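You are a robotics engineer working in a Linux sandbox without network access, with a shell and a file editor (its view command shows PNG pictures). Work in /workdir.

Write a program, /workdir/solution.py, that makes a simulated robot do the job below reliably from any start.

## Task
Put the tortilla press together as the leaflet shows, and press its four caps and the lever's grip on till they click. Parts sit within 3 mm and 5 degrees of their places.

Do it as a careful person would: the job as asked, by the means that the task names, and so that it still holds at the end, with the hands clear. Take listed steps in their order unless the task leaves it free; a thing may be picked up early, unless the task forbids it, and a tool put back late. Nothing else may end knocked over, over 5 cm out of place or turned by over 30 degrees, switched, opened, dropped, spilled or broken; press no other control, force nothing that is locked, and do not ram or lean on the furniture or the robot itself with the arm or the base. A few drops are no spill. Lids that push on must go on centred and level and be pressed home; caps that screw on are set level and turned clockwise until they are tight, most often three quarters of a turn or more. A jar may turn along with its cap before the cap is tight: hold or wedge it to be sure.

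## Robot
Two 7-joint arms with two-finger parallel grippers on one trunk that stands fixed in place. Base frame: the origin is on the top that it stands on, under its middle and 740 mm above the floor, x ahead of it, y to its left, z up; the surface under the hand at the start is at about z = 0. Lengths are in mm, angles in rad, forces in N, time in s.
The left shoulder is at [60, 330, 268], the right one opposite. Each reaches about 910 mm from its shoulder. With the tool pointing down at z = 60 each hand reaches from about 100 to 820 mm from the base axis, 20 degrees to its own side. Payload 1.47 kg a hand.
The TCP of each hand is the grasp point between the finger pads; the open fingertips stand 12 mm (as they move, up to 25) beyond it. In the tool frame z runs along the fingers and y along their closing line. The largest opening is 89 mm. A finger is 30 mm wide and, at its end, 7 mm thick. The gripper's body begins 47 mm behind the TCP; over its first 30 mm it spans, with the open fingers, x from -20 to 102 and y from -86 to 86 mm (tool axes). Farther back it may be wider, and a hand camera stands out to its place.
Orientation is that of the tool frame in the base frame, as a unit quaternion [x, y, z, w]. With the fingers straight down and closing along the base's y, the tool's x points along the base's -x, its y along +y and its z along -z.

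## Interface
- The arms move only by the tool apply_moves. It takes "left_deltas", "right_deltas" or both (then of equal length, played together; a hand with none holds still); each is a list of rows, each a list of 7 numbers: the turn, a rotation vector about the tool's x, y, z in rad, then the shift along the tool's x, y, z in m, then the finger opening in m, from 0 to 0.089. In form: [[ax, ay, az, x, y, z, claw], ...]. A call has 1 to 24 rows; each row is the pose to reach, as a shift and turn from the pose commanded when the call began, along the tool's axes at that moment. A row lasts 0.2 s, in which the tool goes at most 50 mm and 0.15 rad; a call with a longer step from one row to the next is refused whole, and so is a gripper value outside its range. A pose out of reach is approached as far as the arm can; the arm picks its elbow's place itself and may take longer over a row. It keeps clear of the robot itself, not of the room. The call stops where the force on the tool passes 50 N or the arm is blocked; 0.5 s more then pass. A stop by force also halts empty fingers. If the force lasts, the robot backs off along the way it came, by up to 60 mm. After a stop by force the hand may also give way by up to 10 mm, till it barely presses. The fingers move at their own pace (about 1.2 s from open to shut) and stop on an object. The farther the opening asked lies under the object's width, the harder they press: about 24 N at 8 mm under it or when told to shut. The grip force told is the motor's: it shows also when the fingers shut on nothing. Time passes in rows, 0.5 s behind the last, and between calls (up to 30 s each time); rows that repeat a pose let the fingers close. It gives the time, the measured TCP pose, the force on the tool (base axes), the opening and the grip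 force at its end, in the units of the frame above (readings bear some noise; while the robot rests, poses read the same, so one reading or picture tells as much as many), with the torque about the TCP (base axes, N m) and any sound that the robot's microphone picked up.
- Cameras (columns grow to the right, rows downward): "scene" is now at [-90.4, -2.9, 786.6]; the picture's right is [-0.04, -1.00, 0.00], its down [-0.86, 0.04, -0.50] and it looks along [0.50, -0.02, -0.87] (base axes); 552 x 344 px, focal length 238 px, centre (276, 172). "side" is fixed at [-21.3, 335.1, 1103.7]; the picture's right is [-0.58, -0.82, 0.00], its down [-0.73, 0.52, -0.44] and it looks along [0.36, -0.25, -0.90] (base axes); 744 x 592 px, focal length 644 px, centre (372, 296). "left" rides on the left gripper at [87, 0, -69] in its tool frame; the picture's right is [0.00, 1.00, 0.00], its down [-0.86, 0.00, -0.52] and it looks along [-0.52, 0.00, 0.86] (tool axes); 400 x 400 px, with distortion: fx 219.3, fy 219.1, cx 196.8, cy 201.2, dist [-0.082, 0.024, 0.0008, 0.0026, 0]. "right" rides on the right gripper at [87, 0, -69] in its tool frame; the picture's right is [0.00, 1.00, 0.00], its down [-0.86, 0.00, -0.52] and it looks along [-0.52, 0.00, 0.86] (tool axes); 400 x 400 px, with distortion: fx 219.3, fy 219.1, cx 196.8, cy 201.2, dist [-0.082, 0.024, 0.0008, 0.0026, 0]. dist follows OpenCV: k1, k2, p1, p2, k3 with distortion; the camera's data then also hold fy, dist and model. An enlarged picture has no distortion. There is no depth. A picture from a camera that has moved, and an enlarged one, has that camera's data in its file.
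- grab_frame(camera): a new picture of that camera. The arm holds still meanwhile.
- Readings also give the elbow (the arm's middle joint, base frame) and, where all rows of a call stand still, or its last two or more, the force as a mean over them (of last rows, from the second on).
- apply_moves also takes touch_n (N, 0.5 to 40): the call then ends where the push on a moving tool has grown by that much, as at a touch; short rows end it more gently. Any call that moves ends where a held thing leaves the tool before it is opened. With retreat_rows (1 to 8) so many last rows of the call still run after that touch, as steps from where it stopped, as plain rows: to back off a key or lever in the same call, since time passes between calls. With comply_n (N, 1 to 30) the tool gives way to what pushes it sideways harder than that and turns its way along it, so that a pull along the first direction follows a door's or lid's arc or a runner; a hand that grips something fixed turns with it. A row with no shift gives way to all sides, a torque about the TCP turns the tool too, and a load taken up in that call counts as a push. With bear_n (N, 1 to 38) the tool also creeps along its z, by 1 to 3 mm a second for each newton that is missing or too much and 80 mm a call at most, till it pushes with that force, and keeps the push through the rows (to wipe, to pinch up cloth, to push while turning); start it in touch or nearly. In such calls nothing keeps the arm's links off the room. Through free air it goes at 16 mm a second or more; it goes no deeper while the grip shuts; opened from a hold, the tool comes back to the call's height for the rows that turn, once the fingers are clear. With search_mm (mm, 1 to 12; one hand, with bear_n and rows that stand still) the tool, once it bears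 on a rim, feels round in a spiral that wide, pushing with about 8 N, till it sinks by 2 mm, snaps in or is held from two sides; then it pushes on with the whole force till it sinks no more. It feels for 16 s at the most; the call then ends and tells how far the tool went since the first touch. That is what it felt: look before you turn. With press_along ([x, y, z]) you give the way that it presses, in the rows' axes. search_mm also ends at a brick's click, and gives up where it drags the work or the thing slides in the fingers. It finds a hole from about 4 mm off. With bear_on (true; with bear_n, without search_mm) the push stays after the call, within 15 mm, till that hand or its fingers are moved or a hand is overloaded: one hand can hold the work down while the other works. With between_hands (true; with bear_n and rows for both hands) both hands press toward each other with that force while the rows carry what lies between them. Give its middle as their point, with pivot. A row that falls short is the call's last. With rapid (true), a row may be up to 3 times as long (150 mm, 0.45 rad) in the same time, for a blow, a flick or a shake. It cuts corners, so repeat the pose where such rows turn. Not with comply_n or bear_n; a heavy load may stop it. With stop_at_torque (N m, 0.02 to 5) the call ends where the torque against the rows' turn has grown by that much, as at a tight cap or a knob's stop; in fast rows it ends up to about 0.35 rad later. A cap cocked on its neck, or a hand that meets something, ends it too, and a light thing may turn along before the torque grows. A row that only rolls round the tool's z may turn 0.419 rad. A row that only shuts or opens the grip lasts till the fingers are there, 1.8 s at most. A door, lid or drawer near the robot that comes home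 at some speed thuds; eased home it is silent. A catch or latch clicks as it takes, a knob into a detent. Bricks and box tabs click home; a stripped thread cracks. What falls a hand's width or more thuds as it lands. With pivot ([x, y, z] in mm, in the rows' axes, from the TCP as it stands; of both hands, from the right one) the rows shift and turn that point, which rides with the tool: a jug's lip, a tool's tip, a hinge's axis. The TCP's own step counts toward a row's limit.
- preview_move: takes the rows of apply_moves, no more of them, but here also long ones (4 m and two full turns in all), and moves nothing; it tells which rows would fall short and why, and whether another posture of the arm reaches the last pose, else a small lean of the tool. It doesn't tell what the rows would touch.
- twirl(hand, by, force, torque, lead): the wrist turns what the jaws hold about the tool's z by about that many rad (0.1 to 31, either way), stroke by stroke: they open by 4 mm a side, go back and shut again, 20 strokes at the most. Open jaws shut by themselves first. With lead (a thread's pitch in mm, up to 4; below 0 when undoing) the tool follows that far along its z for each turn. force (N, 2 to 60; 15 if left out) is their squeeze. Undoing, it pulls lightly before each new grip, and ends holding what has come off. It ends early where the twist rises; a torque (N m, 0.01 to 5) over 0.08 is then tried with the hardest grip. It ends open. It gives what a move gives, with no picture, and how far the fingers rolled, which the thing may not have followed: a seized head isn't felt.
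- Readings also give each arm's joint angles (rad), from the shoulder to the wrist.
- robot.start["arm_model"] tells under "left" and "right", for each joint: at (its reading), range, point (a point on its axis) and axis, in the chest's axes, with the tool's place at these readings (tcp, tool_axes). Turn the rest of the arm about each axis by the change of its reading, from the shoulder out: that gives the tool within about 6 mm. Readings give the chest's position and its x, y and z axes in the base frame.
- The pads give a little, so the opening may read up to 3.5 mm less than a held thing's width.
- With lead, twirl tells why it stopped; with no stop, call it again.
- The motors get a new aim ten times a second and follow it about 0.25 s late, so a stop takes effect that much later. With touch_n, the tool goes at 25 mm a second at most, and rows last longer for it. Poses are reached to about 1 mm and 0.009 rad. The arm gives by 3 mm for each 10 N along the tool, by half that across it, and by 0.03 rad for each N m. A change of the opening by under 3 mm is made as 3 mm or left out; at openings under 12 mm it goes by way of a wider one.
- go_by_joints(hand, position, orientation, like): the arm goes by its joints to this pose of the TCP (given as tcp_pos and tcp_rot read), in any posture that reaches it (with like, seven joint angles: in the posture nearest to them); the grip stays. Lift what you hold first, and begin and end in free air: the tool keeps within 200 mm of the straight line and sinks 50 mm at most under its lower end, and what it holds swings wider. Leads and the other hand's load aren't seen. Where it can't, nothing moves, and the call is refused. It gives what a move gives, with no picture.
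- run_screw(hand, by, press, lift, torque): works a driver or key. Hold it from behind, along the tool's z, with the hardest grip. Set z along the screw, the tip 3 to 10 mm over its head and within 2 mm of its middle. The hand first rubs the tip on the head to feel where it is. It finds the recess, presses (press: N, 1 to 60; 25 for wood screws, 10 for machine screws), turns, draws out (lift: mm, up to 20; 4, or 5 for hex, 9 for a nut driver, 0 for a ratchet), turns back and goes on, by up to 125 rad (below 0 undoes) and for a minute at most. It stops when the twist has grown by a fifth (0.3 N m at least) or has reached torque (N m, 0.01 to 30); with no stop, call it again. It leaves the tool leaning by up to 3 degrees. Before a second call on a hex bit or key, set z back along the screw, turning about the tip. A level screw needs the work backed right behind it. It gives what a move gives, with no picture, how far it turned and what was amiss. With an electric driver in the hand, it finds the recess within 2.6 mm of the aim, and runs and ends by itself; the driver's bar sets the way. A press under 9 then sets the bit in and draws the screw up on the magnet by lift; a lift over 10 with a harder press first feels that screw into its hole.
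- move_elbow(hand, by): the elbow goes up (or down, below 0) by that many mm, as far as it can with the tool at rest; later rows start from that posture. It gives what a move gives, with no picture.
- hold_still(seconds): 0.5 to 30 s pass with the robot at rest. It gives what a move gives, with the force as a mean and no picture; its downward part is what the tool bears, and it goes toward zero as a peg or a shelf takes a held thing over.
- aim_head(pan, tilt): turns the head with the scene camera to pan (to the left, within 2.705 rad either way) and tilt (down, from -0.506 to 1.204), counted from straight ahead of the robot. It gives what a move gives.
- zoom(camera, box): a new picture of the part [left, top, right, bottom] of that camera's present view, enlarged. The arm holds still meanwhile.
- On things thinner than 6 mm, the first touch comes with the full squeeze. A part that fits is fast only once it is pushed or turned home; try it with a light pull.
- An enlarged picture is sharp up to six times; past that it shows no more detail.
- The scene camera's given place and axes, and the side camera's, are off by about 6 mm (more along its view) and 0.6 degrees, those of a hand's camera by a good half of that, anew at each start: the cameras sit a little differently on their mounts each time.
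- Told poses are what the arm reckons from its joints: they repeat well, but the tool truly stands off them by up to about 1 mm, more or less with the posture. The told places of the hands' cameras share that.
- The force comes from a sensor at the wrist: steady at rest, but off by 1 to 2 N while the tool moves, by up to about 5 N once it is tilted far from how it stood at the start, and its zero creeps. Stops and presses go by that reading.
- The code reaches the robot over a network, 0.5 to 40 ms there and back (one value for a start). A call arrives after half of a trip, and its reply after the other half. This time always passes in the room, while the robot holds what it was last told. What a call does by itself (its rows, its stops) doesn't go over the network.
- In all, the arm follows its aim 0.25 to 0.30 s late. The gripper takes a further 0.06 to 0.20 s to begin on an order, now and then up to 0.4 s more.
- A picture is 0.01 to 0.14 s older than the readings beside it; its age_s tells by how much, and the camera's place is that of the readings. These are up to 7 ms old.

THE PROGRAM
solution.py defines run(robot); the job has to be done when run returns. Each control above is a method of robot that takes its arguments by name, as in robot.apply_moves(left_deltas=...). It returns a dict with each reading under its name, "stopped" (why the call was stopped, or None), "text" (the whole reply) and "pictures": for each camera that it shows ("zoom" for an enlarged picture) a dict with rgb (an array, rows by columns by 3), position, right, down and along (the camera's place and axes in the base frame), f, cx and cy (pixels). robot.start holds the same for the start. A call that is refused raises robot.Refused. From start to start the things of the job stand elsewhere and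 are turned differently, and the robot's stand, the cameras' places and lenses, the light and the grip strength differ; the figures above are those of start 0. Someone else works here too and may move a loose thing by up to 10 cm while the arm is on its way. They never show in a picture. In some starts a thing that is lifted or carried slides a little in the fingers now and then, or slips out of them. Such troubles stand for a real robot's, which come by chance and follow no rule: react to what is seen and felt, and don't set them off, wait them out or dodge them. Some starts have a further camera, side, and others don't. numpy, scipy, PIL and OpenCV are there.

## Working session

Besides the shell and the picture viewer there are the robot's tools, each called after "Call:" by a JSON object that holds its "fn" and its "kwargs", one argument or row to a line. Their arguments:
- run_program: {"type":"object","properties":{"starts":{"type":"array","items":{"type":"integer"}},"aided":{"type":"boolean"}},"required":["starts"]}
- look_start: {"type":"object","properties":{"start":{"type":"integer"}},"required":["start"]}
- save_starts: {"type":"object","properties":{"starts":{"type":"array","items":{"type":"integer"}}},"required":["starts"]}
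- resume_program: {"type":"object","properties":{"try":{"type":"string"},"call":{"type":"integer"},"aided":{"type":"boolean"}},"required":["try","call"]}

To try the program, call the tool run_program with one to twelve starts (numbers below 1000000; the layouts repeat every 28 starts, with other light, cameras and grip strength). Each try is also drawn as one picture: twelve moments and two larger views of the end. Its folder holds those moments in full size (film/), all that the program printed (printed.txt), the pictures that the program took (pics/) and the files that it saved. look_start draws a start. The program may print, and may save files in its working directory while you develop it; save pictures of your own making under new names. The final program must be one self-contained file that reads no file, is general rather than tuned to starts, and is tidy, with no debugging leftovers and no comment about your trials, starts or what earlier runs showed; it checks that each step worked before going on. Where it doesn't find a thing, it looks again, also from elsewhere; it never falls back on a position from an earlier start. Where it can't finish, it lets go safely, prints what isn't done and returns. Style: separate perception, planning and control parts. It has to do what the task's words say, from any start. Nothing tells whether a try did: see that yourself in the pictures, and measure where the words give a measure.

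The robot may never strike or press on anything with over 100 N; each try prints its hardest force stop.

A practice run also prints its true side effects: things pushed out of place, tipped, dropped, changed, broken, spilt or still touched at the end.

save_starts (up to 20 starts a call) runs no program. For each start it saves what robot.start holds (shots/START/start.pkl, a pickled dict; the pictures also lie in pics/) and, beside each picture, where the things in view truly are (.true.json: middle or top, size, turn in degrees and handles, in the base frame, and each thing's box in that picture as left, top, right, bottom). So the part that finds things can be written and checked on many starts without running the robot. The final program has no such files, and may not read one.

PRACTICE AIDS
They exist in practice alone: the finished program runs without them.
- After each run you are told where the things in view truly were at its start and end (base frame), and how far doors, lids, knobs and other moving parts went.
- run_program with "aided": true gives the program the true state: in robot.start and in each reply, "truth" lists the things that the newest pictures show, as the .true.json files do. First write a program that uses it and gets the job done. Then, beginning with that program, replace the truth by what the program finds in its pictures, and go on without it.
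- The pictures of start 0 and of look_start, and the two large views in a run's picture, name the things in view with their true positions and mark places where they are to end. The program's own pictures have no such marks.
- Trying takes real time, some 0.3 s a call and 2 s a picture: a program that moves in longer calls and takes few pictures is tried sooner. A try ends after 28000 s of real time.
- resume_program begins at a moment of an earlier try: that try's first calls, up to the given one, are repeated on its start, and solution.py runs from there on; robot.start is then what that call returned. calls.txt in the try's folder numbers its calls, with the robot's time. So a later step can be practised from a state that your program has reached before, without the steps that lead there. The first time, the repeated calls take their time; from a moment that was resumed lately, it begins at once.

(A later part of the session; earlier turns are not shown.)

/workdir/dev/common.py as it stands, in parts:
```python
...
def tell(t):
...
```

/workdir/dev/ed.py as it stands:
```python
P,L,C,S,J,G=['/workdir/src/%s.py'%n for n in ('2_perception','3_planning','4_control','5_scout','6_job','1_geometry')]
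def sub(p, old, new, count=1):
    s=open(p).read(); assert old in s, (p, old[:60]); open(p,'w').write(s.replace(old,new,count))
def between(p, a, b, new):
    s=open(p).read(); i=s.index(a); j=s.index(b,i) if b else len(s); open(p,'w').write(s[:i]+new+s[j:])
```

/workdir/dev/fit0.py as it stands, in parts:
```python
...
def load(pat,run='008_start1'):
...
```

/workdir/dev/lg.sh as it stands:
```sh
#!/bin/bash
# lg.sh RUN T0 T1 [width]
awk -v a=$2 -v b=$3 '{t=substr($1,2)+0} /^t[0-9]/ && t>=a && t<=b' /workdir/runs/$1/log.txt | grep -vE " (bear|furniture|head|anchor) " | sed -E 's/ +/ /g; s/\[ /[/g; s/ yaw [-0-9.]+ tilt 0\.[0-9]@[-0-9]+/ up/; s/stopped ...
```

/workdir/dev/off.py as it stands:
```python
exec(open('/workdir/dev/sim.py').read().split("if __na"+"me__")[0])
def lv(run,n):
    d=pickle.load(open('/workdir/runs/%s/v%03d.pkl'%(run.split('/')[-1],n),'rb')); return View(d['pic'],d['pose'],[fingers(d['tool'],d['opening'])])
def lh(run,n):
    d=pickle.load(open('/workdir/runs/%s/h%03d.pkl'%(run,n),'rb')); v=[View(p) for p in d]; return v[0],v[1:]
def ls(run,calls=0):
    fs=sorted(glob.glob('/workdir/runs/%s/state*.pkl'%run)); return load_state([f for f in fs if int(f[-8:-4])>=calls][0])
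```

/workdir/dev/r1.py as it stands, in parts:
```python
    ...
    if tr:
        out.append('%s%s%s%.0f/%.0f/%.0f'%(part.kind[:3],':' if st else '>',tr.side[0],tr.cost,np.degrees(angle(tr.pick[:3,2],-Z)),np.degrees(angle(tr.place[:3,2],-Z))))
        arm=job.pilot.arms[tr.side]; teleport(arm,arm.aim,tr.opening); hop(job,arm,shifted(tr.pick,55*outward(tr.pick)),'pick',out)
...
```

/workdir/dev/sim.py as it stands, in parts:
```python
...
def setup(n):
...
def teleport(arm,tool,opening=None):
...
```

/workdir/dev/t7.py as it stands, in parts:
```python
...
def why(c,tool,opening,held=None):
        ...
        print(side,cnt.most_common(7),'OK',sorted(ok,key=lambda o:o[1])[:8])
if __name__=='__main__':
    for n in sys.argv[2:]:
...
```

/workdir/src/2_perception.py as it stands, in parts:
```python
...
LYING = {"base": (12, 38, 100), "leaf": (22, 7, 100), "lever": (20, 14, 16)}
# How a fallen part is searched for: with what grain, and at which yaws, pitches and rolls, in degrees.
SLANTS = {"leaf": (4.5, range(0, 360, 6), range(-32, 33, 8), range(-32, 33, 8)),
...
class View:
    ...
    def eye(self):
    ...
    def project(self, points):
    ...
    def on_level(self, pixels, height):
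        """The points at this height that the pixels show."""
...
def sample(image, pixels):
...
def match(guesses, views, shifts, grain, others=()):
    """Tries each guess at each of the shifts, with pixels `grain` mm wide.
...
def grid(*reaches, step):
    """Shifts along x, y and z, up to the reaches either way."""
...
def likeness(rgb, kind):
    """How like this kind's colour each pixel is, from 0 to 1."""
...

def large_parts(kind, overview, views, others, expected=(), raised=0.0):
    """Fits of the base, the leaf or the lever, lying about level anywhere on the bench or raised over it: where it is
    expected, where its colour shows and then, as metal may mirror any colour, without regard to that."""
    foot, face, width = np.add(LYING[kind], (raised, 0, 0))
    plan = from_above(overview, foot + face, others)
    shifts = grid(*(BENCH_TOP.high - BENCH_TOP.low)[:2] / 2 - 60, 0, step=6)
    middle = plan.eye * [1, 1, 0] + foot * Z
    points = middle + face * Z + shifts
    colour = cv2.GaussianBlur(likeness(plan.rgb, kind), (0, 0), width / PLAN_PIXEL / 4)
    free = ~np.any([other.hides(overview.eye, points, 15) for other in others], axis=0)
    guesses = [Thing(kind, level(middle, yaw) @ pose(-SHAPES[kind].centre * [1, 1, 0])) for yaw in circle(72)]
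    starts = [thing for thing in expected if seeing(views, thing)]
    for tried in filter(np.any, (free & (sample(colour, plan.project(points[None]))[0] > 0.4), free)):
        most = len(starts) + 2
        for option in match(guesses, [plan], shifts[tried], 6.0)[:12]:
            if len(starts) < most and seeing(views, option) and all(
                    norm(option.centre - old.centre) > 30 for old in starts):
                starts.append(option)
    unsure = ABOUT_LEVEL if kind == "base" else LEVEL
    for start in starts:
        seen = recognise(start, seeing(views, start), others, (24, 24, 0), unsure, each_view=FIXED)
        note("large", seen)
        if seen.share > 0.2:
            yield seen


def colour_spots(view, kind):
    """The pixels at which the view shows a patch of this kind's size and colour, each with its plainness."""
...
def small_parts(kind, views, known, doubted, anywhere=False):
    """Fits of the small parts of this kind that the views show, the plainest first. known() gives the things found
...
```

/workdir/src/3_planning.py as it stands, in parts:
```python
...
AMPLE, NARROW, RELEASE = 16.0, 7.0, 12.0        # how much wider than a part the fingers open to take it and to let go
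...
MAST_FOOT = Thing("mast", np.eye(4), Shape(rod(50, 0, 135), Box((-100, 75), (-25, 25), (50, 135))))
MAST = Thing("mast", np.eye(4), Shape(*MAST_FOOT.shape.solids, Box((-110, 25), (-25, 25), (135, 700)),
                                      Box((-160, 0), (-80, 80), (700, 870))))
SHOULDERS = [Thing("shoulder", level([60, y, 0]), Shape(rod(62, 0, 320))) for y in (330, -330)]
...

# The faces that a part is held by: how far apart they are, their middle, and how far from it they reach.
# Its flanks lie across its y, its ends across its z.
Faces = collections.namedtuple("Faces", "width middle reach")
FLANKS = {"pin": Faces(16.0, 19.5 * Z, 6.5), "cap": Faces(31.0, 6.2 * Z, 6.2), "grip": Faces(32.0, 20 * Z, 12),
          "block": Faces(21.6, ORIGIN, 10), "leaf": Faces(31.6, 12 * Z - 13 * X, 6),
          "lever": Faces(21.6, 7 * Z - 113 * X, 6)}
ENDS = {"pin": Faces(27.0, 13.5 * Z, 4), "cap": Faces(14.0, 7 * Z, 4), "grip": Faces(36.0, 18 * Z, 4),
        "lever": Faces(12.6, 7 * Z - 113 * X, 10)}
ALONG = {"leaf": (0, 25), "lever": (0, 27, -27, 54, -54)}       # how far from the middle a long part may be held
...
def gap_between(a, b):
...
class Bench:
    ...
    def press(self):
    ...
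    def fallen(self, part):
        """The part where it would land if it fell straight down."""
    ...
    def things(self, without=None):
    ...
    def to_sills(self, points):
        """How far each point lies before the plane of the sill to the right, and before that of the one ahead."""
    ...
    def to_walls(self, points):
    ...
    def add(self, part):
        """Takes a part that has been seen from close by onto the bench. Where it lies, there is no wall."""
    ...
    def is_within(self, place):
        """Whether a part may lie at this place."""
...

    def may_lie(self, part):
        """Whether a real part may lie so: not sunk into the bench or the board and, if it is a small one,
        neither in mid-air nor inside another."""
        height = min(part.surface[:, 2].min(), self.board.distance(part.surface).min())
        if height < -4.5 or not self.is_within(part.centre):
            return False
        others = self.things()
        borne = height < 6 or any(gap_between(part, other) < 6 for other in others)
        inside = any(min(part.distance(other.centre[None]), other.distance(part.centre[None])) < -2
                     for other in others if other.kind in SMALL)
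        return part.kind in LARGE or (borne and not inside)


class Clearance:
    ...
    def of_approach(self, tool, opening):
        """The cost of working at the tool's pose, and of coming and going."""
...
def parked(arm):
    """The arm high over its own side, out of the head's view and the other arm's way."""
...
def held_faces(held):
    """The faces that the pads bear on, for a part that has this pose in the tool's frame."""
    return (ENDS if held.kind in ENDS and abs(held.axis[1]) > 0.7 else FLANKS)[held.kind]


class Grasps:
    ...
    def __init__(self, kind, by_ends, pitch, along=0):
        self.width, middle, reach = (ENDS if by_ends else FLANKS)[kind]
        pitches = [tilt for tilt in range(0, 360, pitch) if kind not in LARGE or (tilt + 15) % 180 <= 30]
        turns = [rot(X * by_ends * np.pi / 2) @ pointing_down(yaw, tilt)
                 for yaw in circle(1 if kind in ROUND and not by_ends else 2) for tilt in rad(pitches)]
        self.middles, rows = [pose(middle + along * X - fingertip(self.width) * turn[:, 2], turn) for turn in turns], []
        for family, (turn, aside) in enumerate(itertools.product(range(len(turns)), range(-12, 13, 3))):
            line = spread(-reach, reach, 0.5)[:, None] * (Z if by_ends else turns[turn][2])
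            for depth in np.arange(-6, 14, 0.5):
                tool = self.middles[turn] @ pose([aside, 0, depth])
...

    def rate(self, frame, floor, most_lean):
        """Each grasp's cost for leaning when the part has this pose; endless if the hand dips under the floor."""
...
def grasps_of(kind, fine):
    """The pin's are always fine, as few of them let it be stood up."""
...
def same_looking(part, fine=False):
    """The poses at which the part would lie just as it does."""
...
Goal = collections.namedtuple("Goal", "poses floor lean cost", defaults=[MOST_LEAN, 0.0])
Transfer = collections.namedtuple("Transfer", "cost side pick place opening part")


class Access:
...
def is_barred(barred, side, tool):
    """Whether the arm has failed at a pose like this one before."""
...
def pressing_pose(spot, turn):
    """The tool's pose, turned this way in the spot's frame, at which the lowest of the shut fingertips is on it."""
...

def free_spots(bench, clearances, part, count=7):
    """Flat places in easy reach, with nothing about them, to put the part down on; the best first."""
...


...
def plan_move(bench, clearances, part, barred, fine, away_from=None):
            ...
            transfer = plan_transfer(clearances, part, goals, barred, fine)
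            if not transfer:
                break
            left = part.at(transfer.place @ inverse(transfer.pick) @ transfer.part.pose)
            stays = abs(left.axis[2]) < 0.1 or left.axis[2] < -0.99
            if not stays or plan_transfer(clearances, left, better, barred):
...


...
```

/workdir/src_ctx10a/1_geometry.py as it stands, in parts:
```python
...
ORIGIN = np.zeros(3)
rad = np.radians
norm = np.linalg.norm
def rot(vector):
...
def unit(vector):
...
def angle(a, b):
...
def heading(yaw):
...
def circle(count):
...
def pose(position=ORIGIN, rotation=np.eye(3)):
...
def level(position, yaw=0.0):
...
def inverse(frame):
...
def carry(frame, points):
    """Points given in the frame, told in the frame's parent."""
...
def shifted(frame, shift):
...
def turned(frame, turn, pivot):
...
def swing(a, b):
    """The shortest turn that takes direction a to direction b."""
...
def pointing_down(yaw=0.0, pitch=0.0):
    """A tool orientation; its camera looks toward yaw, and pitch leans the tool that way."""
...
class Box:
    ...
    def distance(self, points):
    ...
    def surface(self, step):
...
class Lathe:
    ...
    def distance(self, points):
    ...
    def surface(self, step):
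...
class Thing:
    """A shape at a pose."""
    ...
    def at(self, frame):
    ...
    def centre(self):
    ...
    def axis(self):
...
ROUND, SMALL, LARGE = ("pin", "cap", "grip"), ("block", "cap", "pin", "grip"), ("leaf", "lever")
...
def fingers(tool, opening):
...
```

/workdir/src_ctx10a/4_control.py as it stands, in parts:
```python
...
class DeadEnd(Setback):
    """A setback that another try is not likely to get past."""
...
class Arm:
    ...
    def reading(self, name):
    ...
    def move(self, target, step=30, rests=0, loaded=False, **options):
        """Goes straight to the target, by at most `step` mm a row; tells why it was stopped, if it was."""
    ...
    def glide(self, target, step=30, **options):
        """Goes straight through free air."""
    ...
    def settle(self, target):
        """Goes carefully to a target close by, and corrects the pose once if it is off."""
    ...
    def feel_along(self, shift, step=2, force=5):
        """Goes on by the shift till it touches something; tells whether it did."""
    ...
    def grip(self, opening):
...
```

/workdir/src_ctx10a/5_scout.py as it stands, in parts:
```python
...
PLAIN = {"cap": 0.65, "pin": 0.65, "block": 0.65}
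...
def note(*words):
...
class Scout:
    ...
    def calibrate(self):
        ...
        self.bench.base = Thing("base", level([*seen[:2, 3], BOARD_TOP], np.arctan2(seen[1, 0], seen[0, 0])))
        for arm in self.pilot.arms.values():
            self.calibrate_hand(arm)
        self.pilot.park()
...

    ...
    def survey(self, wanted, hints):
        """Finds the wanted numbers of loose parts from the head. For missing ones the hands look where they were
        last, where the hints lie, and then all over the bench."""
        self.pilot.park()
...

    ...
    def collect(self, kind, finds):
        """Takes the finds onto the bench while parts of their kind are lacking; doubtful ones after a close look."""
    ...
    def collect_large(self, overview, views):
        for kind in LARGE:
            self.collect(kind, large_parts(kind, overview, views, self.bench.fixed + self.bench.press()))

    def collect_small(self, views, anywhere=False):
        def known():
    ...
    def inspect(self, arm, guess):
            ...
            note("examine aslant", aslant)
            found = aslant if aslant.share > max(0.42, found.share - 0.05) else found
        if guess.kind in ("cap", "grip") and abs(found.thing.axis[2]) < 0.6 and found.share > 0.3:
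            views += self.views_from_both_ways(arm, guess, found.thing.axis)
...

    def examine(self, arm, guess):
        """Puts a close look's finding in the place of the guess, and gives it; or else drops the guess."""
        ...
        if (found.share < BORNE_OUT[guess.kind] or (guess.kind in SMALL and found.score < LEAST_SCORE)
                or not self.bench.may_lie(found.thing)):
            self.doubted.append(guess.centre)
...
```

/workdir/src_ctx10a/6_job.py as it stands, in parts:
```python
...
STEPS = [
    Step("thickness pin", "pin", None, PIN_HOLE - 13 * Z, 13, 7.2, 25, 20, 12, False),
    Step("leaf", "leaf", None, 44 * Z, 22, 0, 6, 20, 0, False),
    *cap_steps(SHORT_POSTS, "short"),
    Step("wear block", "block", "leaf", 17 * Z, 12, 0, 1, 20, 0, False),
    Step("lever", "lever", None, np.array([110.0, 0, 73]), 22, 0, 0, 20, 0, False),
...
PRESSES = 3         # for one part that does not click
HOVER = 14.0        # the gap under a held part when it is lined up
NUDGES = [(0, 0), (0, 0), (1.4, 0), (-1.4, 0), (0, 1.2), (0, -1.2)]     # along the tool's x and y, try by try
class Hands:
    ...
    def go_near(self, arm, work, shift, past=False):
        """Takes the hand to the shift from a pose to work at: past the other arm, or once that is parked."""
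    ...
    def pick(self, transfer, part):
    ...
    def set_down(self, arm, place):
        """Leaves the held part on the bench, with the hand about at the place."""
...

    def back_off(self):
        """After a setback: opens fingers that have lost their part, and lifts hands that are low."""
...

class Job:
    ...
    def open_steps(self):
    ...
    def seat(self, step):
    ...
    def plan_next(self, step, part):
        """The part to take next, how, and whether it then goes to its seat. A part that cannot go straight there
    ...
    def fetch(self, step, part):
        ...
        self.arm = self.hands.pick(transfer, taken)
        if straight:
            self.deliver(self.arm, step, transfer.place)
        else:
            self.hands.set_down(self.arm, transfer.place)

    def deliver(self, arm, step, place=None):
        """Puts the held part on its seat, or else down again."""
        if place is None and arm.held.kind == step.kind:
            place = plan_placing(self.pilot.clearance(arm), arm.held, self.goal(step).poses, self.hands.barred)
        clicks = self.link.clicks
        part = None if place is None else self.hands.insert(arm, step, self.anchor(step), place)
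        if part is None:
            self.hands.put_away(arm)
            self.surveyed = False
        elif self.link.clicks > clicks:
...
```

```bash
cd /workdir; export OMP_NUM_THREADS=1 OPENBLAS_NUM_THREADS=1; cat > /tmp/e.py <<'E'
exec(open('/workdir/dev/ed.py').read())
# large parts on the press
sub(P,'''# How a fallen part is searched for''','''ON_PRESS = 45.0         # about how much higher one lies that has fallen onto the press
# How a fallen part is searched for''')
sub(S,'''        for arm in self.pilot.arms.values():
            if any(map(self.lacks, LARGE)):''','''        for kind in LARGE:
            self.collect(kind, large_parts(kind, overview, views, self.bench.fixed, raised=ON_PRESS))
        for arm in self.pilot.arms.values():
            if any(map(self.lacks, LARGE)):''')
sub(S,'''        last, where the hints lie, and then all over the bench."""''','''        last, where the hints lie, on the press, and then all over the bench."""''')
# aslant must be possible
sub(L,'''    def may_lie(self, part):
        """Whether a real part may lie so: not sunk into the bench or the board and, if it is a small one,
        neither in mid-air nor inside another."""''','''    def may_lie(self, part, guess):
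        """Whether a real part may lie so, in the place of the guess: not sunk into the bench or the board and,
        if it is a small one, neither in mid-air nor inside another."""''')
sub(L,'''        others = self.things()
        borne''','''        others = self.things(guess)
        borne''')
sub(S,'''            found = aslant if aslant.share > max(0.42, found.share - 0.05) else found
''','''            if aslant.share > max(0.42, found.share - 0.05) and self.bench.may_lie(aslant.thing, guess):
                found = aslant
''')
sub(S,'''                or not self.bench.may_lie(found.thing)):''','''                or not self.bench.may_lie(found.thing, guess)):''')
# drag
sub(L,'''def free_spots(''','''def free_shifts(bench, part):
    """The shifts that the part can be slid by without running into anything, the shortest first."""
    others, shifts = bench.things(part) + SHOULDERS + [MAST], []
    for way in map(heading, circle(24)):
        for length in range(10, 150, 10):
            moved = part.at(shifted(part.pose, length * way + 3 * Z))
            if bench.to_walls(moved.surface).min() < 0 or any(gap_between(moved, other) < -1.5 for other in others):
                break
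            shifts.append(length * way)
    return sorted((shift for shift in shifts if norm(shift) > 25), key=norm)


def plan_drag(bench, clearances, part, barred):
    """For a part that the fingers cannot get round: an arm, its pose with the shut fingertips on the part,
    and a shift that draws the part into the open; or None."""
    holds = []
    for grasps, frame in itertools.product(grasps_of(part.kind, False), same_looking(part)):
        costs = grasps.costs + grasps.rate(frame, part.surface[:, 2].min(), rad(20))
        holds += [(frame @ grasps.tools[costs.argmin()], grasps.width + AMPLE + 10)] * bool(costs.min() < np.inf)
    spot = level([*part.centre[:2], part.surface[:, 2].max()])
    leans = [np.eye(3)] + [rot(heading(way) * lean) for lean in rad([22, 45]) for way in circle(4)]
    tools = [pressing_pose(spot, pointing_down(yaw) @ lean) for yaw in circle(12) for lean in leans]
    starts = [(clearance.of_approach(shifted(tool, 3 * Z), 0) + 6 * angle(tool[:3, 2], -Z), clearance, tool)
              for clearance in clearances for tool in tools if not is_barred(barred, clearance.side, tool)]
    starts = sorted((start for start in starts if start[0] < np.inf), key=lambda start: start[0])[:24]
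    for shift in free_shifts(bench, part) if starts else ():
        if any(clearance.of_approach(shifted(tool, shift), opening) < 3
               for clearance in clearances for tool, opening in holds):
            for _, clearance, tool in starts:
                if all(clearance.of_approach(shifted(tool, share * shift + 3 * Z), 0) < np.inf
                       for share in np.linspace(1, 0, int(norm(shift) / 12), endpoint=False)):
                    return Drag(clearance.side, tool, shift)
    return None


def free_spots(''')
sub(L,'''Transfer = collections.namedtuple("Transfer", "cost side pick place opening part")
''','''Transfer = collections.namedtuple("Transfer", "cost side pick place opening part")
Drag = collections.namedtuple("Drag", "side tool shift")
''')
sub(J,'''    def back_off(self):''','''    def drag(self, drag, part):
        """Draws the part along under the tips of the shut fingers."""
        arm = self.pilot.arms[drag.side]
        arm.grip(0)
        self.go_near(arm, drag.tool, 40 * Z)
        self.barred.append((arm.side, drag.tool))
        arm.settle(shifted(drag.tool, 8 * Z))
        if arm.feel_along(-14 * Z, 2, 3):
            arm.move(shifted(arm.aim, drag.shift), 4, bear_n=DRAG_PUSH, press_along=(-drag.tool[2, :3]).tolist())
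            note("dragged", arm.tool[:3, 3] - drag.tool[:3, 3], arm.reading("force"))
            self.bench.loose[self.bench.loose.index(part)] = part.at(shifted(part.pose, drag.shift))
        arm.glide(shifted(arm.aim, 40 * Z), 10)

    def back_off(self):''')
sub(J,'''HOVER = 14.0 ''','''DRAG_PUSH = 5.0     # on a part that is drawn along
HOVER = 14.0 ''')
sub(J,'''        if not transfer:
            self.hands.barred.clear()
            raise DeadEnd(f"there is no way to take the {part.kind}")
''','''        if not transfer:
            return self.draw_out(part)
''')
sub(J,'''        if straight:
            self.deliver(self.arm, step, transfer.place)
        else:
            self.hands.set_down(self.arm, transfer.place)
''','''        if straight:
            return self.deliver(self.arm, step, transfer.place)
        return self.hands.set_down(self.arm, transfer.place)

    def draw_out(self, part):
        """Slides a part that cannot be taken to where it can."""
        drag = part.kind in SMALL and plan_drag(self.bench, self.clearances(part), part, self.hands.barred)
        note("drag", drag and (drag.side, drag.shift.round(), np.degrees(angle(drag.tool[:3, 2], -Z)).round()))
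        if not drag:
            self.hands.barred.clear()
            raise DeadEnd(f"there is no way to take the {part.kind}")
        self.surveyed = False
        self.hands.drag(drag, part)
''')
E
python /tmp/e.py; cat > /tmp/a.py <<'E'
exec(open('/workdir/dev/off.py').read())
for s,st,kind in (('203',801,'block'),('204',692,'block'),('208',565,'cap')):
    run='042_start'+s; job=ls(run,st); b=job.bench
    step=job.open_steps()[0]
    part=min([t for t in b.loose if t.kind==kind],key=lambda t:norm(t.centre-job.seat(step)[:3,3]))
    t0=time.time(); d=plan_drag(b,job.clearances(part),part,[])
    print(s,step.name,tell(part),d and (d.side,d.shift.round(),np.degrees(angle(d.tool[:3,2],-Z)).round(), d.tool[:3,0]),round(time.time()-t0))
E
python /tmp/a.py
```

```text
203 wear block block c[ 410.1 -190.8   22.5] yaw 169.8 tilt 0.2@-159 None 4
204 wear block block c[ 385.  -143.1   22.2] yaw -177.0 tilt 0.1@146 None 4
208 cap 1 on the short posts cap c[318.3 153.1  48.8] yaw -0.0 tilt 179.5@-123 ('right', array([-15.,  26.,   0.]), np.float64(0.0), array([-1.,  0.,  0.])) 4
```

```bash
cd /workdir; export OMP_NUM_THREADS=1 OPENBLAS_NUM_THREADS=1; cat > /tmp/a.py <<'E'
exec(open('/workdir/dev/t7.py').read().rsplit("if __na"+"me__",1)[0]); exec(open('/workdir/dev/off.py').read())
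for s,st,kind in (('203',801,'block'),('204',692,'block')):
    run='042_start'+s; job=ls(run,st); b=job.bench
    step=job.open_steps()[0]
    part=min([t for t in b.loose if t.kind==kind],key=lambda t:norm(t.centre-job.seat(step)[:3,3]))
    print([(t.kind,round(gap_between(part.at(shifted(part.pose,3*Z)),t),1)) for t in b.things(part) if gap_between(part,t)<60], tell(b.base))
    sh=free_shifts(b,part); print(len(sh),np.round(sh[-8:]).tolist())
    spot = level([*part.centre[:2], part.surface[:, 2].max()])
    leans = [np.eye(3)] + [rot(heading(way) * lean) for lean in rad([22, 45]) for way in circle(4)]
    tools = [pressing_pose(spot, pointing_down(yaw) @ lean) for yaw in circle(12) for lean in leans]
    for c in job.clearances(part):
        print(c.side,collections.Counter((why(c,shifted(t,3*Z),0),round(np.degrees(angle(t[:3,2],-Z)))) for t in tools).most_common(12))
E
python /tmp/a.py
```

```text
[('base', np.float64(20.7)), ('stands', np.float64(1.4)), ('lever', np.float64(0.4)), ('board', np.float64(4.7))] base c[372.7 -20.   62.1] yaw -89.9 tilt 0.1@-36
21 [[-60.0, 0.0, 0.0], [-68.0, 18.0, 0.0], [-70.0, 0.0, 0.0], [-77.0, 21.0, 0.0], [-80.0, 0.0, 0.0], [-90.0, 0.0, 0.0], [-100.0, 0.0, 0.0], [-110.0, 0.0, 0.0]]
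right [((None, 22), 27), ((None, 45), 23), (('h-base', 45), 17), (('h-base', 22), 16), (('IK', 45), 7), ((None, 0), 6), (('h-base', 0), 5), (('IK', 22), 5), (('IK', 0), 1), (('h-grip', 45), 1)]
left [((None, 22), 26), (('h-base', 45), 21), (('IK', 45), 21), (('h-base', 22), 16), (('h-base', 0), 6), (('IK', 22), 6), ((None, 45), 6), ((None, 0), 5), (('IK', 0), 1)]
[('base', np.float64(27.4)), ('stands', np.float64(24.0)), ('lever', np.float64(2.9)), ('board', np.float64(4.1))] base c[373.1  29.8  62.7] yaw -90.3 tilt 0.2@-118
29 [[-43.0, 25.0, 0.0], [-58.0, 16.0, 0.0], [58.0, 16.0, 0.0], [-68.0, 18.0, 0.0], [-77.0, 21.0, 0.0], [-87.0, 23.0, 0.0], [-97.0, 26.0, 0.0], [-106.0, 28.0, 0.0]]
right [((None, 22), 27), ((None, 45), 26), (('h-base', 45), 18), (('h-base', 22), 17), ((None, 0), 7), (('h-base', 0), 4), (('IK', 45), 4), (('IK', 22), 4), (('IK', 0), 1)]
left [((None, 22), 28), (('h-base', 45), 19), (('h-base', 22), 16), ((None, 45), 16), (('IK', 45), 13), ((None, 0), 7), (('h-base', 0), 4), (('IK', 22), 4), (('IK', 0), 1)]
```

```bash
cd /workdir; export OMP_NUM_THREADS=1 OPENBLAS_NUM_THREADS=1; cat > /tmp/e.py <<'E'
exec(open('/workdir/dev/ed.py').read())
sub(L,'''# The faces that a part is held by: how far apart they are, their middle, and how far from it they reach.
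# Its flanks lie across its y, its ends across its z.
Faces = collections.namedtuple("Faces", "width middle reach")''','''# The faces that a part is held by: how far apart they are, their middle, how far from it they reach, and their normal.
Faces = collections.namedtuple("Faces", "width middle reach normal", defaults=[Y])''')
sub(L,'''ENDS = {"pin": Faces(27.0, 13.5 * Z, 4), "cap": Faces(14.0, 7 * Z, 4), "grip": Faces(36.0, 18 * Z, 4),
        "lever": Faces(12.6, 7 * Z - 113 * X, 10)}''','''ENDS = {"pin": Faces(27.0, 13.5 * Z, 4, Z), "cap": Faces(14.0, 7 * Z, 4, Z), "grip": Faces(36.0, 18 * Z, 4, Z),
        "block": Faces(79.8, ORIGIN, 10, X), "lever": Faces(12.6, 7 * Z - 113 * X, 10, Z)}''')
sub(L,'''    return (ENDS if held.kind in ENDS and abs(held.axis[1]) > 0.7 else FLANKS)[held.kind]''',
'''    ends = ENDS.get(held.kind)
    return ends if ends and abs(held.pose[1, :3] @ ends.normal) > 0.7 else FLANKS[held.kind]''')
sub(L,'''        self.width, middle, reach = (ENDS''','''        self.width, middle, reach, normal = (ENDS''')
sub(L,'''rot(X * by_ends * np.pi / 2) @ pointing_down(yaw, tilt)''','''rot(swing(Y, normal)) @ pointing_down(yaw, tilt)''')
sub(L,'grasps.width + AMPLE + 10)]','grasps.width + AMPLE)]')
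E
python /tmp/e.py; cat > /tmp/a.py <<'E'
exec(open('/workdir/dev/off.py').read())
for s,st,kind in (('203',801,'block'),('204',692,'block'),('208',565,'cap')):
    run='042_start'+s; job=ls(run,st); b=job.bench
    step=job.open_steps()[0]
    part=min([t for t in b.loose if t.kind==kind],key=lambda t:norm(t.centre-job.seat(step)[:3,3]))
    t0=time.time(); d=plan_drag(b,job.clearances(part),part,[])
    print(s,step.name,tell(part),d and (d.side,d.shift.round(),np.degrees(angle(d.tool[:3,2],-Z)).round(), d.tool[:3,0]),round(time.time()-t0))
    t0=time.time();taken,tr,st=job.plan_next(step,part)
    print(tr and (taken.kind,st,round(tr.cost,1),tr.side,tr.opening,np.degrees(angle(tr.pick[:3,2],-Z)).round(),np.degrees(angle(tr.place[:3,2],-Z)).round(),tr.pick[:3,3].round(),tr.place[:3,3].round()), round(time.time()-t0))
E
python /tmp/a.py
```

```text
203 wear block block c[ 410.1 -190.8   22.5] yaw 169.8 tilt 0.2@-159 None 5
('block', False, np.float64(8.0), 'right', 86.8, np.float64(25.0), np.float64(25.0), array([ 411., -183.,   34.]), array([ 434., -340.,   22.])) 10
204 wear block block c[ 385.  -143.1   22.2] yaw -177.0 tilt 0.1@146 None 5
('block', False, np.float64(2.3), 'right', 95.8, np.float64(0.0), np.float64(0.0), array([ 385., -137.,   28.]), array([ 392., -291.,   17.])) 1
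208 cap 1 on the short posts cap c[318.3 153.1  48.8] yaw -0.0 tilt 179.5@-123 ('right', array([-15.,  26.,   0.]), np.float64(0.0), array([-1.,  0.,  0.])) 5
None 78
```

```bash
cd /workdir; export OMP_NUM_THREADS=1 OPENBLAS_NUM_THREADS=1; cat > dev/r2.py <<'E'
# random resting places of small parts; planner chain incl. drags.  r2.py SEED0 SEED1
exec(open('/workdir/dev/t7.py').read().rsplit("if __na"+"me__",1)[0])
def make(seed):
    rng=np.random.default_rng(seed); n=int(rng.integers(28)); job=setup(n); b=job.bench
    step=STEPS[rng.choice([0,0,2,3,4,6,7,8,8])]; kind=step.kind
    for s in STEPS[:STEPS.index(step)]:
        b.loose.remove([t for t in b.loose if t.kind==s.kind][0]); b.fitted[s.name]=Thing(s.kind,inverse(b.base.pose)@job.seat(s))
    b.loose.remove([t for t in b.loose if t.kind==kind][0])
    near=rng.random()<0.6
    while True:
        p=carry(b.base.pose,rng.uniform([-170,-125,0],[175,125,0])) if near else np.r_[rng.uniform(110,620),b.board.centre[1]+rng.uniform(-600,450),0]
        tilt=rng.choice(dict(pin=[90,90,180],cap=[0,180,90],grip=[90,90,0,180],block=[0])[kind]); 
        t=Thing(kind,level(ORIGIN,rng.uniform(0,7))@pose(ORIGIN,rot(Y*rad(tilt)))); t=t.at(shifted(t.pose,p*[1,1,0]+130*Z-t.centre))
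        obs=b.things()+SHOULDERS+[MAST_FOOT]
        if min(gap_between(t,o) for o in obs)<0: continue
        while (g:=min([gap_between(t,o) for o in obs]+[t.surface[:,2].min()]))>0.3: t=t.at(shifted(t.pose,-Z*min(g,5)*.95))
        low=t.centre*[1,1,0]+Z*(t.surface[:,2].min()-1.5); ring=low+np.array([X,Y,-X,-Y])*4
        if (low[2]<0 or all(any(o.distance(q[None])[0]<0 for o in b.press()+[b.board]) for q in ring)) and b.is_within(t.centre) and b.to_sills(t.surface).min()>-45: break
    b.add(t); [teleport(a,parked(a).tool,89) for a in job.pilot.arms.values()]
    return job,step,t,n,tilt
if __name__=='__main__':
  for seed in (range(int(sys.argv[1]),int(sys.argv[2])) if sys.argv[1]!='l' else map(int,sys.argv[2:])):
    job,step,g,n,tilt=make(seed); b=job.bench; t0=time.time(); out=[]; head='%d L%d %s %d at %s own %s'%(seed,n,step.name[:9],tilt,g.centre.round().astype(int),carry(inverse(b.base.pose),g.centre).round().astype(int))
    for k in range(7):
        part,tr,st=job.plan_next(step,g)
        if not tr:
            d=plan_drag(b,job.clearances(g),g,[])
            if not d: out.append('NONE'); break
            out.append('DRAG%s%s'%(d.side[0],d.shift[:2].round())); b.loose.remove(g); g=b.fallen(g.at(shifted(g.pose,d.shift))); b.loose.append(g); continue
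        out.append('%s%s%s%.0f/%.0f'%(part.kind[:3],':' if st else '>',tr.side[0],np.degrees(angle(tr.pick[:3,2],-Z)),np.degrees(angle(tr.place[:3,2],-Z))))
        if st: break
        b.loose.remove(part); new=part.at(tr.place@inverse(tr.pick)@tr.part.pose)
        tl=np.degrees(angle(new.axis,Z)); want=0 if tl<50 else 90 if tl<135 else 180
        if new.kind in ROUND and abs(tl-want)>5:
            low=new.surface[:,2].min(); new=new.at(turned(new.pose,unit(np.cross(Z,new.axis))*rad(want-tl),new.centre)); new=new.at(shifted(new.pose,Z*(low-new.surface[:,2].min())))
        b.loose.append(new)
        if part is g: g=new
    else: out.append('LOOP')
    print(head,*out,'%.0fs'%(time.time()-t0),flush=True)
E
nohup python dev/r2.py 0 150 > /tmp/r2a.txt 2>&1 &
cat > /tmp/b.py <<'E'
exec(open('/workdir/dev/off.py').read())
import re
for f in sorted(glob.glob('/workdir/runs/0[34]*/log.txt')):
    run=f.split('/')[-2]; out=[]
    for l in open(f):
        m=re.match(r't\d+ c\d+ v(\d+) examine( aslant)? \[block c\[([^\]]*)\] yaw (\S+) tilt (\S+)@(\S+) sh (\S+)',l)
        if not m or float(m[7])<0.42: continue
        n=int(m[1]); c=np.array(m[3].split(),float)
        try: vs=[lv(run,k) for k in (n-1,n)]
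        except Exception: continue
        pts=c+grid(5,5,0,step=2.5)+8*Z
        out.append('%s:%.2f/%.2f'%('P' if c[2]>50 else '',*[sample(likeness(v.rgb,'block'),v.project(pts)[None]).mean() for v in vs]))
    if out: print(run,*out[:14])
E
python /tmp/b.py
```

```text
033_start141 :0.70/1.00 :1.00/0.93 :1.00/0.99 P:0.99/0.99
033_start153 :0.23/1.00 :0.00/0.00 :0.48/0.97 :1.00/1.00 P:1.00/1.00
033_start154 :1.00/0.97 :1.00/0.99 :1.00/0.95 P:1.00/1.00 P:0.97/0.94
035_start141 :0.87/1.00 P:1.00/1.00
035_start153 :0.26/1.00 P:0.67/0.95
035_start154 :1.00/0.96 :1.00/0.82 P:0.96/0.94
035_start157 :1.00/1.00 P:0.99/0.85
036_start170 :1.00/0.96 P:1.00/1.00
036_start174 :1.00/0.96 P:1.00/0.99
036_start180 :0.83/1.00 P:0.93/0.97
036_start185 :0.99/0.78 P:1.00/1.00
036_start187 :1.00/1.00 P:1.00/0.99
037_start142 :0.77/1.00 P:1.00/1.00
037_start168 :1.00/1.00 P:0.99/0.99
037_start172 :0.88/0.91 P:1.00/1.00
037_start176 :1.00/0.95 P:0.77/1.00
037_start177 :1.00/1.00 P:1.00/0.98
037_start182 :1.00/0.94 P:1.00/1.00
037_start186 :1.00/0.96 P:1.00/1.00
037_start190 :1.00/0.31 P:1.00/0.10
039_start205 :0.99/0.93
042_start201 :0.99/0.84 P:0.06/0.00 P:0.00/0.00 P:0.03/0.00 P:0.10/0.09 P:0.00/0.00
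042_start203 :1.00/0.87 :0.00/0.00 :0.94/0.93 :0.89/0.95 :0.94/0.76 :0.89/0.96 :0.89/0.95 :0.89/0.95
042_start204 :1.00/0.61 :1.00/1.00 :1.00/0.77 :0.80/1.00 :1.00/1.00 :1.00/0.74 :1.00/1.00 :0.80/1.00 :1.00/0.73 :1.00/1.00 :0.78/1.00
042_start205 :0.04/1.00 :1.00/1.00
```

```bash
cd /workdir; for r in 033_start153 042_start203; do grep -A1 -E "examine( aslant)? \[block" runs/$r/log.txt | sed -E 's/ +/ /g' | cut -c1-150 | head -12; echo; done; cat /tmp/r2a.txt
```

```text
t248 c168 v33 examine [block c[ 332.2 -238.3 22. ] yaw 0.4 tilt 0.6@-109 sh 0.76 sc 261]
t248 c168 v33 plan block c[ 332.2 -238.3 22. ] yaw 0.4 tilt 0.6@-109 cost 1.3 left pick [ 332.1 -238.6 49.9] lean 1 place [369.6 31.5 101.4] lean 0 op
--
t292 c201 v36 examine [block c[366.4 -46.3 51.5] yaw 96.7 tilt 12.2@-34 sh 0.25 sc -47]
t292 c201 v36 examine aslant [block c[365.6 -46.4 22.1] yaw 154.8 tilt 87.3@91 sh 0.55 sc 27]
t292 c201 v36 SETBACK the block is not to be seen where it seemed to be
--
t321 c216 v38 examine [block c[ 374.3 -114.9 47. ] yaw 83.6 tilt 40.7@-91 sh 0.82 sc 275]
t321 c216 v38 plan block c[ 374.3 -114.9 47. ] yaw 83.6 tilt 40.7@-91 cost 3.8 right pick [ 374.1 -133.1 68.1] lean 41 place [369.6 31.5 101.4] lean 0
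--
t363 c249 v41 examine [block c[ 435.4 -147.6 13.8] yaw 179.9 tilt 4.2@-86 sh 0.36 sc -16]
t363 c249 v41 examine aslant [block c[ 381.6 -120. 47.5] yaw 96.8 tilt 41.6@-50 sh 0.73 sc 234]

t1079 c672 v111 examine [block c[ 466.9 -362. 10.8] yaw 58.1 tilt 0.3@125 sh 0.86 sc 316]
t1079 c672 v111 plan block c[ 466.9 -362. 10.8] yaw 58.1 tilt 0.3@125 cost 1.3 right pick [ 466.8 -361.8 38.7] lean 0 place [373. -17. 100.5] lean 0 o
--
t1132 c706 v114 examine [block c[ 426.8 -167.6 31.8] yaw 169.8 tilt 38.3@-100 sh 0.39 sc -3]
t1132 c706 v114 alone [block c[ 432.6 -174.8 49.8] yaw 168.5 tilt 12.1@-161 sh 0.58 sc 59]
t1132 c706 v114 examine aslant [block c[ 426.9 -166.8 22.2] yaw 143.9 tilt 70.8@90 sh 0.53 sc 60]
t1132 c706 v114 SETBACK the block is not to be seen where it seemed to be
--
t1156 c721 v116 examine [block c[ 410. -190.9 21.9] yaw 169.7 tilt 1.6@-107 sh 0.83 sc 294]
t1156 c721 v116 plan None None False
--
t1181 c737 v118 examine [block c[ 409.8 -190.9 22.4] yaw 169.7 tilt 0.2@125 sh 0.80 sc 278]

0 L23 cap 1 on  180 at [251 188  19] own [-156 -121    7] cap>r0/0 cap>l60/30 cap>r30/15 cap:r0/0 6s
1 L13 wear bloc 0 at [184 438  11] own [-406 -188   -1] blo>l15/15 blo:l0/0 1s
2 L23 cap 1 on  90 at [316 183  28] own [-151  -56   16] cap>r37/15 cap:r0/0 4s
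3 L22 thickness 90 at [387   8  60] own [  8 -17  50] pin>r0/0 pin>l50/40 pin:r0/0 4s
4 L20 grip 90 at [267 -84  28] own [ 167 -105   16] gri:r60/30 1s
5 L18 grip 90 at [ 318 -610   16] own [543 -54   4] gri:r60/30 0s
6 L12 wear bloc 0 at [443 -33  53] own [115  71  41] blo>r0/0 blo:r0/0 1s
7 L26 cap 1 on  0 at [ 506 -372    7] own [  91 -324   -5] cap:r0/0 0s
8 L20 cap 1 on  180 at [273 320  19] own [-237  -99    7] cap>r60/30 cap>l30/15 cap:r0/0 3s
9 L11 grip 180 at [ 197 -235   30] own [ 147 -118   18] gri>r45/45 gri>r37/60 gri:r0/0 7s
10 L21 grip 180 at [401  45  79] own [-41  33  67] gri>r45/45 gri>r45/45 gri:r0/0 5s
11 L3 thickness 90 at [238  58  20] own [  38 -118    8] pin>r0/0 pin>l40/50 pin:r0/0 4s
12 L17 cap 1 on  180 at [ 207 -311    7] own [ 402 -114   -5] cap>l15/15 cap>l60/30 cap>r30/15 cap:r0/0 4s
13 L25 grip 90 at [ 524 -333   16] own [315 152   4] gri>r15/60 gri:r0/0 1s
14 L4 grip 180 at [409  31  30] own [-148   37   18] gri>r45/45 gri:l62/30 6s
15 L26 cap 2 on  180 at [ 286 -561    7] own [-138 -501   -5] cap>r60/30 cap>l30/15 cap:r0/0 2s
16 L15 cap 1 on  0 at [258 -93  19] own [ 125 -114    7] cap:r0/0 0s
17 L20 grip 0 at [268  44  30] own [  38 -104   18] gri:r0/0 0s
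18 L25 cap 2 on  90 at [ 253 -521   16] own [ 503 -119    4] cap>r0/45 cap:r0/0 2s
19 L16 cap 2 on  180 at [ 250 -542    7] own [ 525 -128   -5] cap>r0/0 cap>l60/30 cap>r30/15 cap:r0/0 4s
20 L24 cap 1 on  0 at [635 -29   7] own [170  49  -3] cap:r0/0 1s
21 L8 grip 90 at [ 472 -464   16] own [496 100   4] gri>r30/60 gri:r0/0 1s
22 L21 cap 2 on  90 at [ 256 -115   28] own [ 119 -112   16] cap>l15/30 cap:r0/0 2s
23 L1 cap 2 on  0 at [ 176 -389    7] own [ 470 -196   -5] cap:r30/30 1s
24 L10 cap 1 on  180 at [483 111  19] own [-29 111   7] cap>r0/0 cap>l60/30 cap>r30/15 cap:r0/0 5s
25 L14 thickness 90 at [376 -18  50] own [36 72 38] DRAGr[-21. -21.] pin>r0/0 pin>l40/50 pin:r0/0 56s
26 L24 wear bloc 0 at [374  52  23] own [-95 117  13] blo:r0/0 0s
27 L0 cap 2 on  0 at [503 -91  49] own [ 90 -58  37] cap:r0/0 3s
28 L18 grip 90 at [ 501 -624   16] own [557 129   4] gri:r62/30 0s
29 L26 thickness 180 at [ 410 -111   68] own [  9 -59  56] pin>r45/15 pin>r0/0 pin>r50/40 pin:r0/0 3s
30 L2 cap 1 on  0 at [243  92  49] own [-60 -79  37] cap:r0/0 0s
31 L15 grip 90 at [492 141  28] own [-109  120   16] gri>r37/45 gri:r0/0 2s
32 L24 thickness 90 at [ 420 -111   60] own [-40 -44  50] pin>r25/65 pin:r0/0 1s
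33 L24 cap 2 on  0 at [ 305 -158   19] own [-153  -97    9] cap:r0/0 0s
34 L1 thickness 90 at [234 176  20] own [ -94 -138    8] pin>r0/0 pin>r25/65 pin:r0/0 3s
35 L2 cap 2 on  180 at [442 146  19] own [-114  120    7] cap>l0/0 cap>l60/30 cap>l30/15 cap:l0/0 5s
36 L10 thickness 90 at [411 112  62] own [-29  39  50] pin>l40/50 pin:r0/0 2s
37 L4 cap 2 on  0 at [145  30   7] own [-147 -227   -5] cap:l0/0 0s
38 L6 wear bloc 0 at [265  56  23] own [-123 -107   11] blo>r0/0 blo:r0/0 1s
39 L27 wear bloc 0 at [304 100  53] own [-118  -68   41] blo>r0/0 blo:r0/0 1s
40 L15 cap 2 on  180 at [ 590 -495    7] own [527 218  -5] cap>r60/30 cap>r30/15 cap:r0/0 2s
41 L18 grip 180 at [371 -25 116] own [-42  -1 104] gri>r60/30 gri>r30/60 gri:r0/0 3s
```

```bash
cd /workdir; export OMP_NUM_THREADS=1 OPENBLAS_NUM_THREADS=1; cat > /tmp/b.py <<'E'
exec(open('/workdir/dev/off.py').read())
import re
res=collections.defaultdict(list)
for f in sorted(glob.glob('/workdir/runs/0[234]*/log.txt')):
    run=f.split('/')[-2]
    for l in open(f):
        m=re.match(r't\d+ c\d+ v(\d+) examine \[(cap|pin|block) c\[([^\]]*)\] yaw (\S+) tilt (\S+)@(\S+) sh (\S+) sc (\S+)\]',l)
        if not m or float(m[7])<0.5 or float(m[8])<35: continue
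        n=int(m[1]); c=np.array(m[3].split(),float)
        try: vs=[lv(run,k) for k in (n-1,n)]
        except Exception: continue
        pts=c+grid(6,6,6,step=3)
        res[m[2]].append((round(float(max(sample(likeness(v.rgb,m[2]),v.project(pts)[None]).mean() for v in vs)),2),run,n,c.round().tolist(),m[5],m[7]))
for k,r in res.items():
    r.sort(); print(k,len(r),np.percentile([x[0] for x in r],[1,5,10,50]))
    for x in r[:9]: print('   ',x)
E
python /tmp/b.py
```

```text
pin 294 [0.76 0.82 0.83 0.89]
    (0.7, '022_start70', 22, [341.0, 63.0, 43.0], '0.4', '0.94')
    (0.74, '036_start174', 28, [235.0, -81.0, 21.0], '89.9', '0.87')
    (0.75, '042_start211', 34, [203.0, -13.0, 20.0], '89.9', '0.85')
    (0.76, '042_start205', 38, [204.0, -162.0, 20.0], '89.9', '0.82')
    (0.77, '039_start205', 26, [434.0, -359.0, 8.0], '89.1', '0.56')
    (0.78, '035_start157', 34, [161.0, 142.0, 21.0], '89.6', '0.79')
    (0.79, '023_start73', 55, [23.0, 49.0, 8.0], '89.9', '0.77')
    (0.8, '036_start185', 30, [163.0, 142.0, 20.0], '89.7', '0.85')
    (0.8, '042_start208', 39, [175.0, -19.0, 8.0], '89.6', '0.83')
cap 573 [0.82 0.92 0.95 0.99]
    (0.65, '023_start88', 67, [230.0, 33.0, 19.0], '0.2', '0.92')
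    (0.72, '023_start95', 51, [173.0, 153.0, 20.0], '0.3', '0.96')
    (0.76, '022_start68', 474, [346.0, -9.0, 108.0], '0.3', '0.95')
    (0.76, '037_start142', 59, [194.0, 40.0, 19.0], '0.1', '0.96')
    (0.81, '042_start201', 26, [205.0, -195.0, 19.0], '0.2', '0.93')
    (0.82, '023_start75', 74, [231.0, 132.0, 28.0], '90.0', '0.91')
    (0.82, '042_start201', 18, [205.0, -195.0, 19.0], '0.2', '0.92')
    (0.82, '042_start207', 18, [142.0, 23.0, 20.0], '0.1', '0.98')
    (0.83, '022_start68', 454, [408.0, -7.0, 113.0], '18.0', '0.95')
block 130 [0.01 0.9  0.95 1.  ]
    (0.0, '042_start201', 139, [374.0, -118.0, 66.0], '3.0', '0.78')
    (0.0, '042_start201', 152, [373.0, -117.0, 71.0], '3.0', '0.51')
    (0.03, '042_start201', 143, [371.0, -120.0, 59.0], '9.6', '0.52')
    (0.06, '042_start201', 135, [370.0, -115.0, 61.0], '8.4', '0.70')
    (0.1, '042_start201', 147, [370.0, -110.0, 89.0], '19.1', '0.61')
    (0.9, '042_start203', 118, [410.0, -191.0, 22.0], '0.2', '0.80')
    (0.9, '042_start203', 122, [410.0, -191.0, 22.0], '0.2', '0.85')
    (0.9, '042_start203', 124, [410.0, -191.0, 22.0], '0.1', '0.82')
    (0.9, '042_start203', 126, [410.0, -191.0, 22.0], '0.2', '0.83')
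```

```bash
cd /workdir; export OMP_NUM_THREADS=1 OPENBLAS_NUM_THREADS=1; cat > /tmp/e.py <<'E'
exec(open('/workdir/dev/ed.py').read())
sub(P,'''def large_parts(''','''def has_its_colour(found):
    """Whether one of a fit's views shows the part's colour at its middle."""
    points = found.thing.centre + grid(6, 6, 6, step=3)
    return any(sample(likeness(view.rgb, found.thing.kind), view.project(points)[None]).mean() > 0.25
               for view in found.views)


def large_parts(''')
sub(S,'''                or not self.bench.may_lie(found.thing, guess)):''','''                or (guess.kind in PLAIN and not has_its_colour(found)) or not self.bench.may_lie(found.thing, guess)):''')
E
python /tmp/e.py; grep -n "DROPPED block" runs/042_start201/log.txt | cut -c1-200; bash dev/lg.sh 042_start201 1200 1500 170 | grep -E "block" | head -20;  tail -n +43 /tmp/r2a.txt | grep -E "DRAG|NONE|LOOP"; wc -l /tmp/r2a.txt
```

```text
300:t1251 c773 v131 DROPPED block from [ 370. -139.  137.] v 130 [([377.0, -266.0, 46.0], 97)]
t1212 c751 v128 STEP wear block
t1221 c757 v130 examine [block c[364.7 -463.7 11.6] yaw 14.6 tilt 1.1@98 sh 0.77 sc 271]
t1221 c757 v130 plan block c[364.7 -463.7 11.6] yaw 14.6 tilt 1.1@98 cost 2.4 right pick [364.6 -463.2 39.5] lean 1 place [370.6 -117.6 101.5] lean 0 open 38 True
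t1232 c764 v131 before pick [block c[364.2 -465.1 11.6] yaw 14.6 tilt 1.0@96 sh 0.77 sc 97] [-0.5 -1.3 -0. ]
t1251 c773 v131 DROPPED block from [370. -139. 137.] v 130 [([377.0, -266.0, 46.0], 97)]
t1251 c773 v131 STEP wear block
t1285 c797 v135 examine [block c[370.4 -114.6 61.4] yaw 91.3 tilt 8.4@6 sh 0.70 sc 97]
t1285 c797 v135 SETBACK there is no way to take the block
t1285 c797 v135 STEP wear block
t1326 c818 v139 examine [block c[373.5 -118.2 65.9] yaw 90.5 tilt 3.0@-118 sh 0.78 sc 167]
t1326 c818 v139 SETBACK there is no way to take the block
t1326 c818 v139 STEP wear block
t1367 c839 v143 examine [block c[371.3 -120.1 59.2] yaw 92.9 tilt 9.6@72 sh 0.52 sc 38]
t1367 c839 v143 SETBACK there is no way to take the block
t1367 c839 v143 STEP wear block
t1408 c860 v147 examine [block c[370.2 -110.2 88.7] yaw 89.7 tilt 19.1@-75 sh 0.61 sc 130]
t1408 c860 v147 plan block c[370.2 -110.2 88.7] yaw 89.7 tilt 19.1@-75 cost 1.9 right pick [372.6 -119. 115.1] lean 19 place [370.6 -117.6 101.5] lean 0 open 38 True
t1414 c865 v148 before pick [block c[374.3 -110.4 88.7] yaw 89.7 tilt 19.1@-75 sh 0.27 sc -34] [4.1 -0.3 -0. ]
t1414 c865 v148 SETBACK the block has moved
t1414 c865 v148 STEP wear block
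61 L11 cap 2 on  180 at [619 318   7] own [-399  313   -5] NONE 18s
64 /tmp/r2a.txt
```

```bash
cd /workdir; export OMP_NUM_THREADS=1 OPENBLAS_NUM_THREADS=1; cat > /tmp/a.py <<'E'
exec(open('/workdir/dev/off.py').read())
def note(*w): print('   ',w[0],tell(w[1].thing),round(w[1].share,2),round(w[1].score))
run='042_start201'
for h,st in ((11,0),(12,0),(13,0),(35,1518)):
    job=ls(run,st or 797); ov,vs=lh(run,h); b=job.bench
    cor=pickle.load(open('/workdir/runs/%s/state1518.pkl'%(run),'rb'))['head']; vs=[v.moved(cor) for v in vs]
    b.loose=[t for t in b.loose if t.kind!='block']
    print(h,[ (round(p,2),v.on_level(px,40).round().tolist()) for v in vs for p,px in colour_spots(v,'block')])
    list(small_parts('block',vs,lambda:b.things()+[MAST_FOOT],lambda p:False))
E
python /tmp/a.py; bash dev/lg.sh 042_start201 1251 1286 170
```

```text
11 [(np.float64(0.59), [362.0, -441.0, 40.0])]
    spot block c[ 379.  -456.9   11.1] yaw 16.2 tilt 3.7@138 0.77 135
12 [(np.float64(0.59), [362.0, -441.0, 40.0])]
    spot block c[ 378.8 -457.1   11. ] yaw 15.5 tilt 3.5@125 0.77 135
13 [(np.float64(0.59), [362.0, -441.0, 40.0])]
    spot block c[ 378.9 -457.    11. ] yaw 15.8 tilt 3.6@133 0.79 144
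35 [(np.float64(0.43), [401.0, -265.0, 40.0])]
    spot block c[ 359.9 -223.1  120.8] yaw 157.1 tilt 9.7@-24 0.34 -20
t1251 c773 v131 DROPPED block from [370. -139. 137.] v 130 [([377.0, -266.0, 46.0], 97)]
t1251 c773 v131 SETBACK dropped
t1251 c773 v131 STEP wear block
t1260 c784 v131 follow base [base c[371.9 -120.3 62.9] up sh 0.60 sc 816] [0.3 -0.1 -0.2]
t1260 c784 v131 large [lever c[372.3 -320.3 36.3] up sh 0.61 sc 305]
t1260 c784 v131 spot [cap c[207. -197.5 19.1] yaw -0.0 tilt 2.8@-107 sh 0.59 sc 31]
t1260 c784 v131 spot [cap c[365.8 237. 7. ] yaw 2.0 tilt 92.2@-179 sh 0.70 sc 51]
t1260 c784 v131 spot [grip c[319. -400.3 29. ] yaw 0.1 tilt 3.6@131 sh 0.56 sc 27]
t1274 c791 v133 examine [grip c[315.9 -398.3 30.5] up sh 0.87 sc 152]
t1285 c797 v135 examine [block c[370.4 -114.6 61.4] yaw 91.3 tilt 8.4@6 sh 0.70 sc 97]
t1285 c797 v135 check [leaf c[370.6 -108.1 64.9] up sh 0.61 sc 362] 2.38 -11.68 8.38 True [-2.4 -0.3 -11.7]
t1285 c797 v135 slow plan 10.20
t1285 c797 v135 plan None None False
t1285 c797 v135 SETBACK there is no way to take the block
t1285 c797 v135 STEP wear block
```

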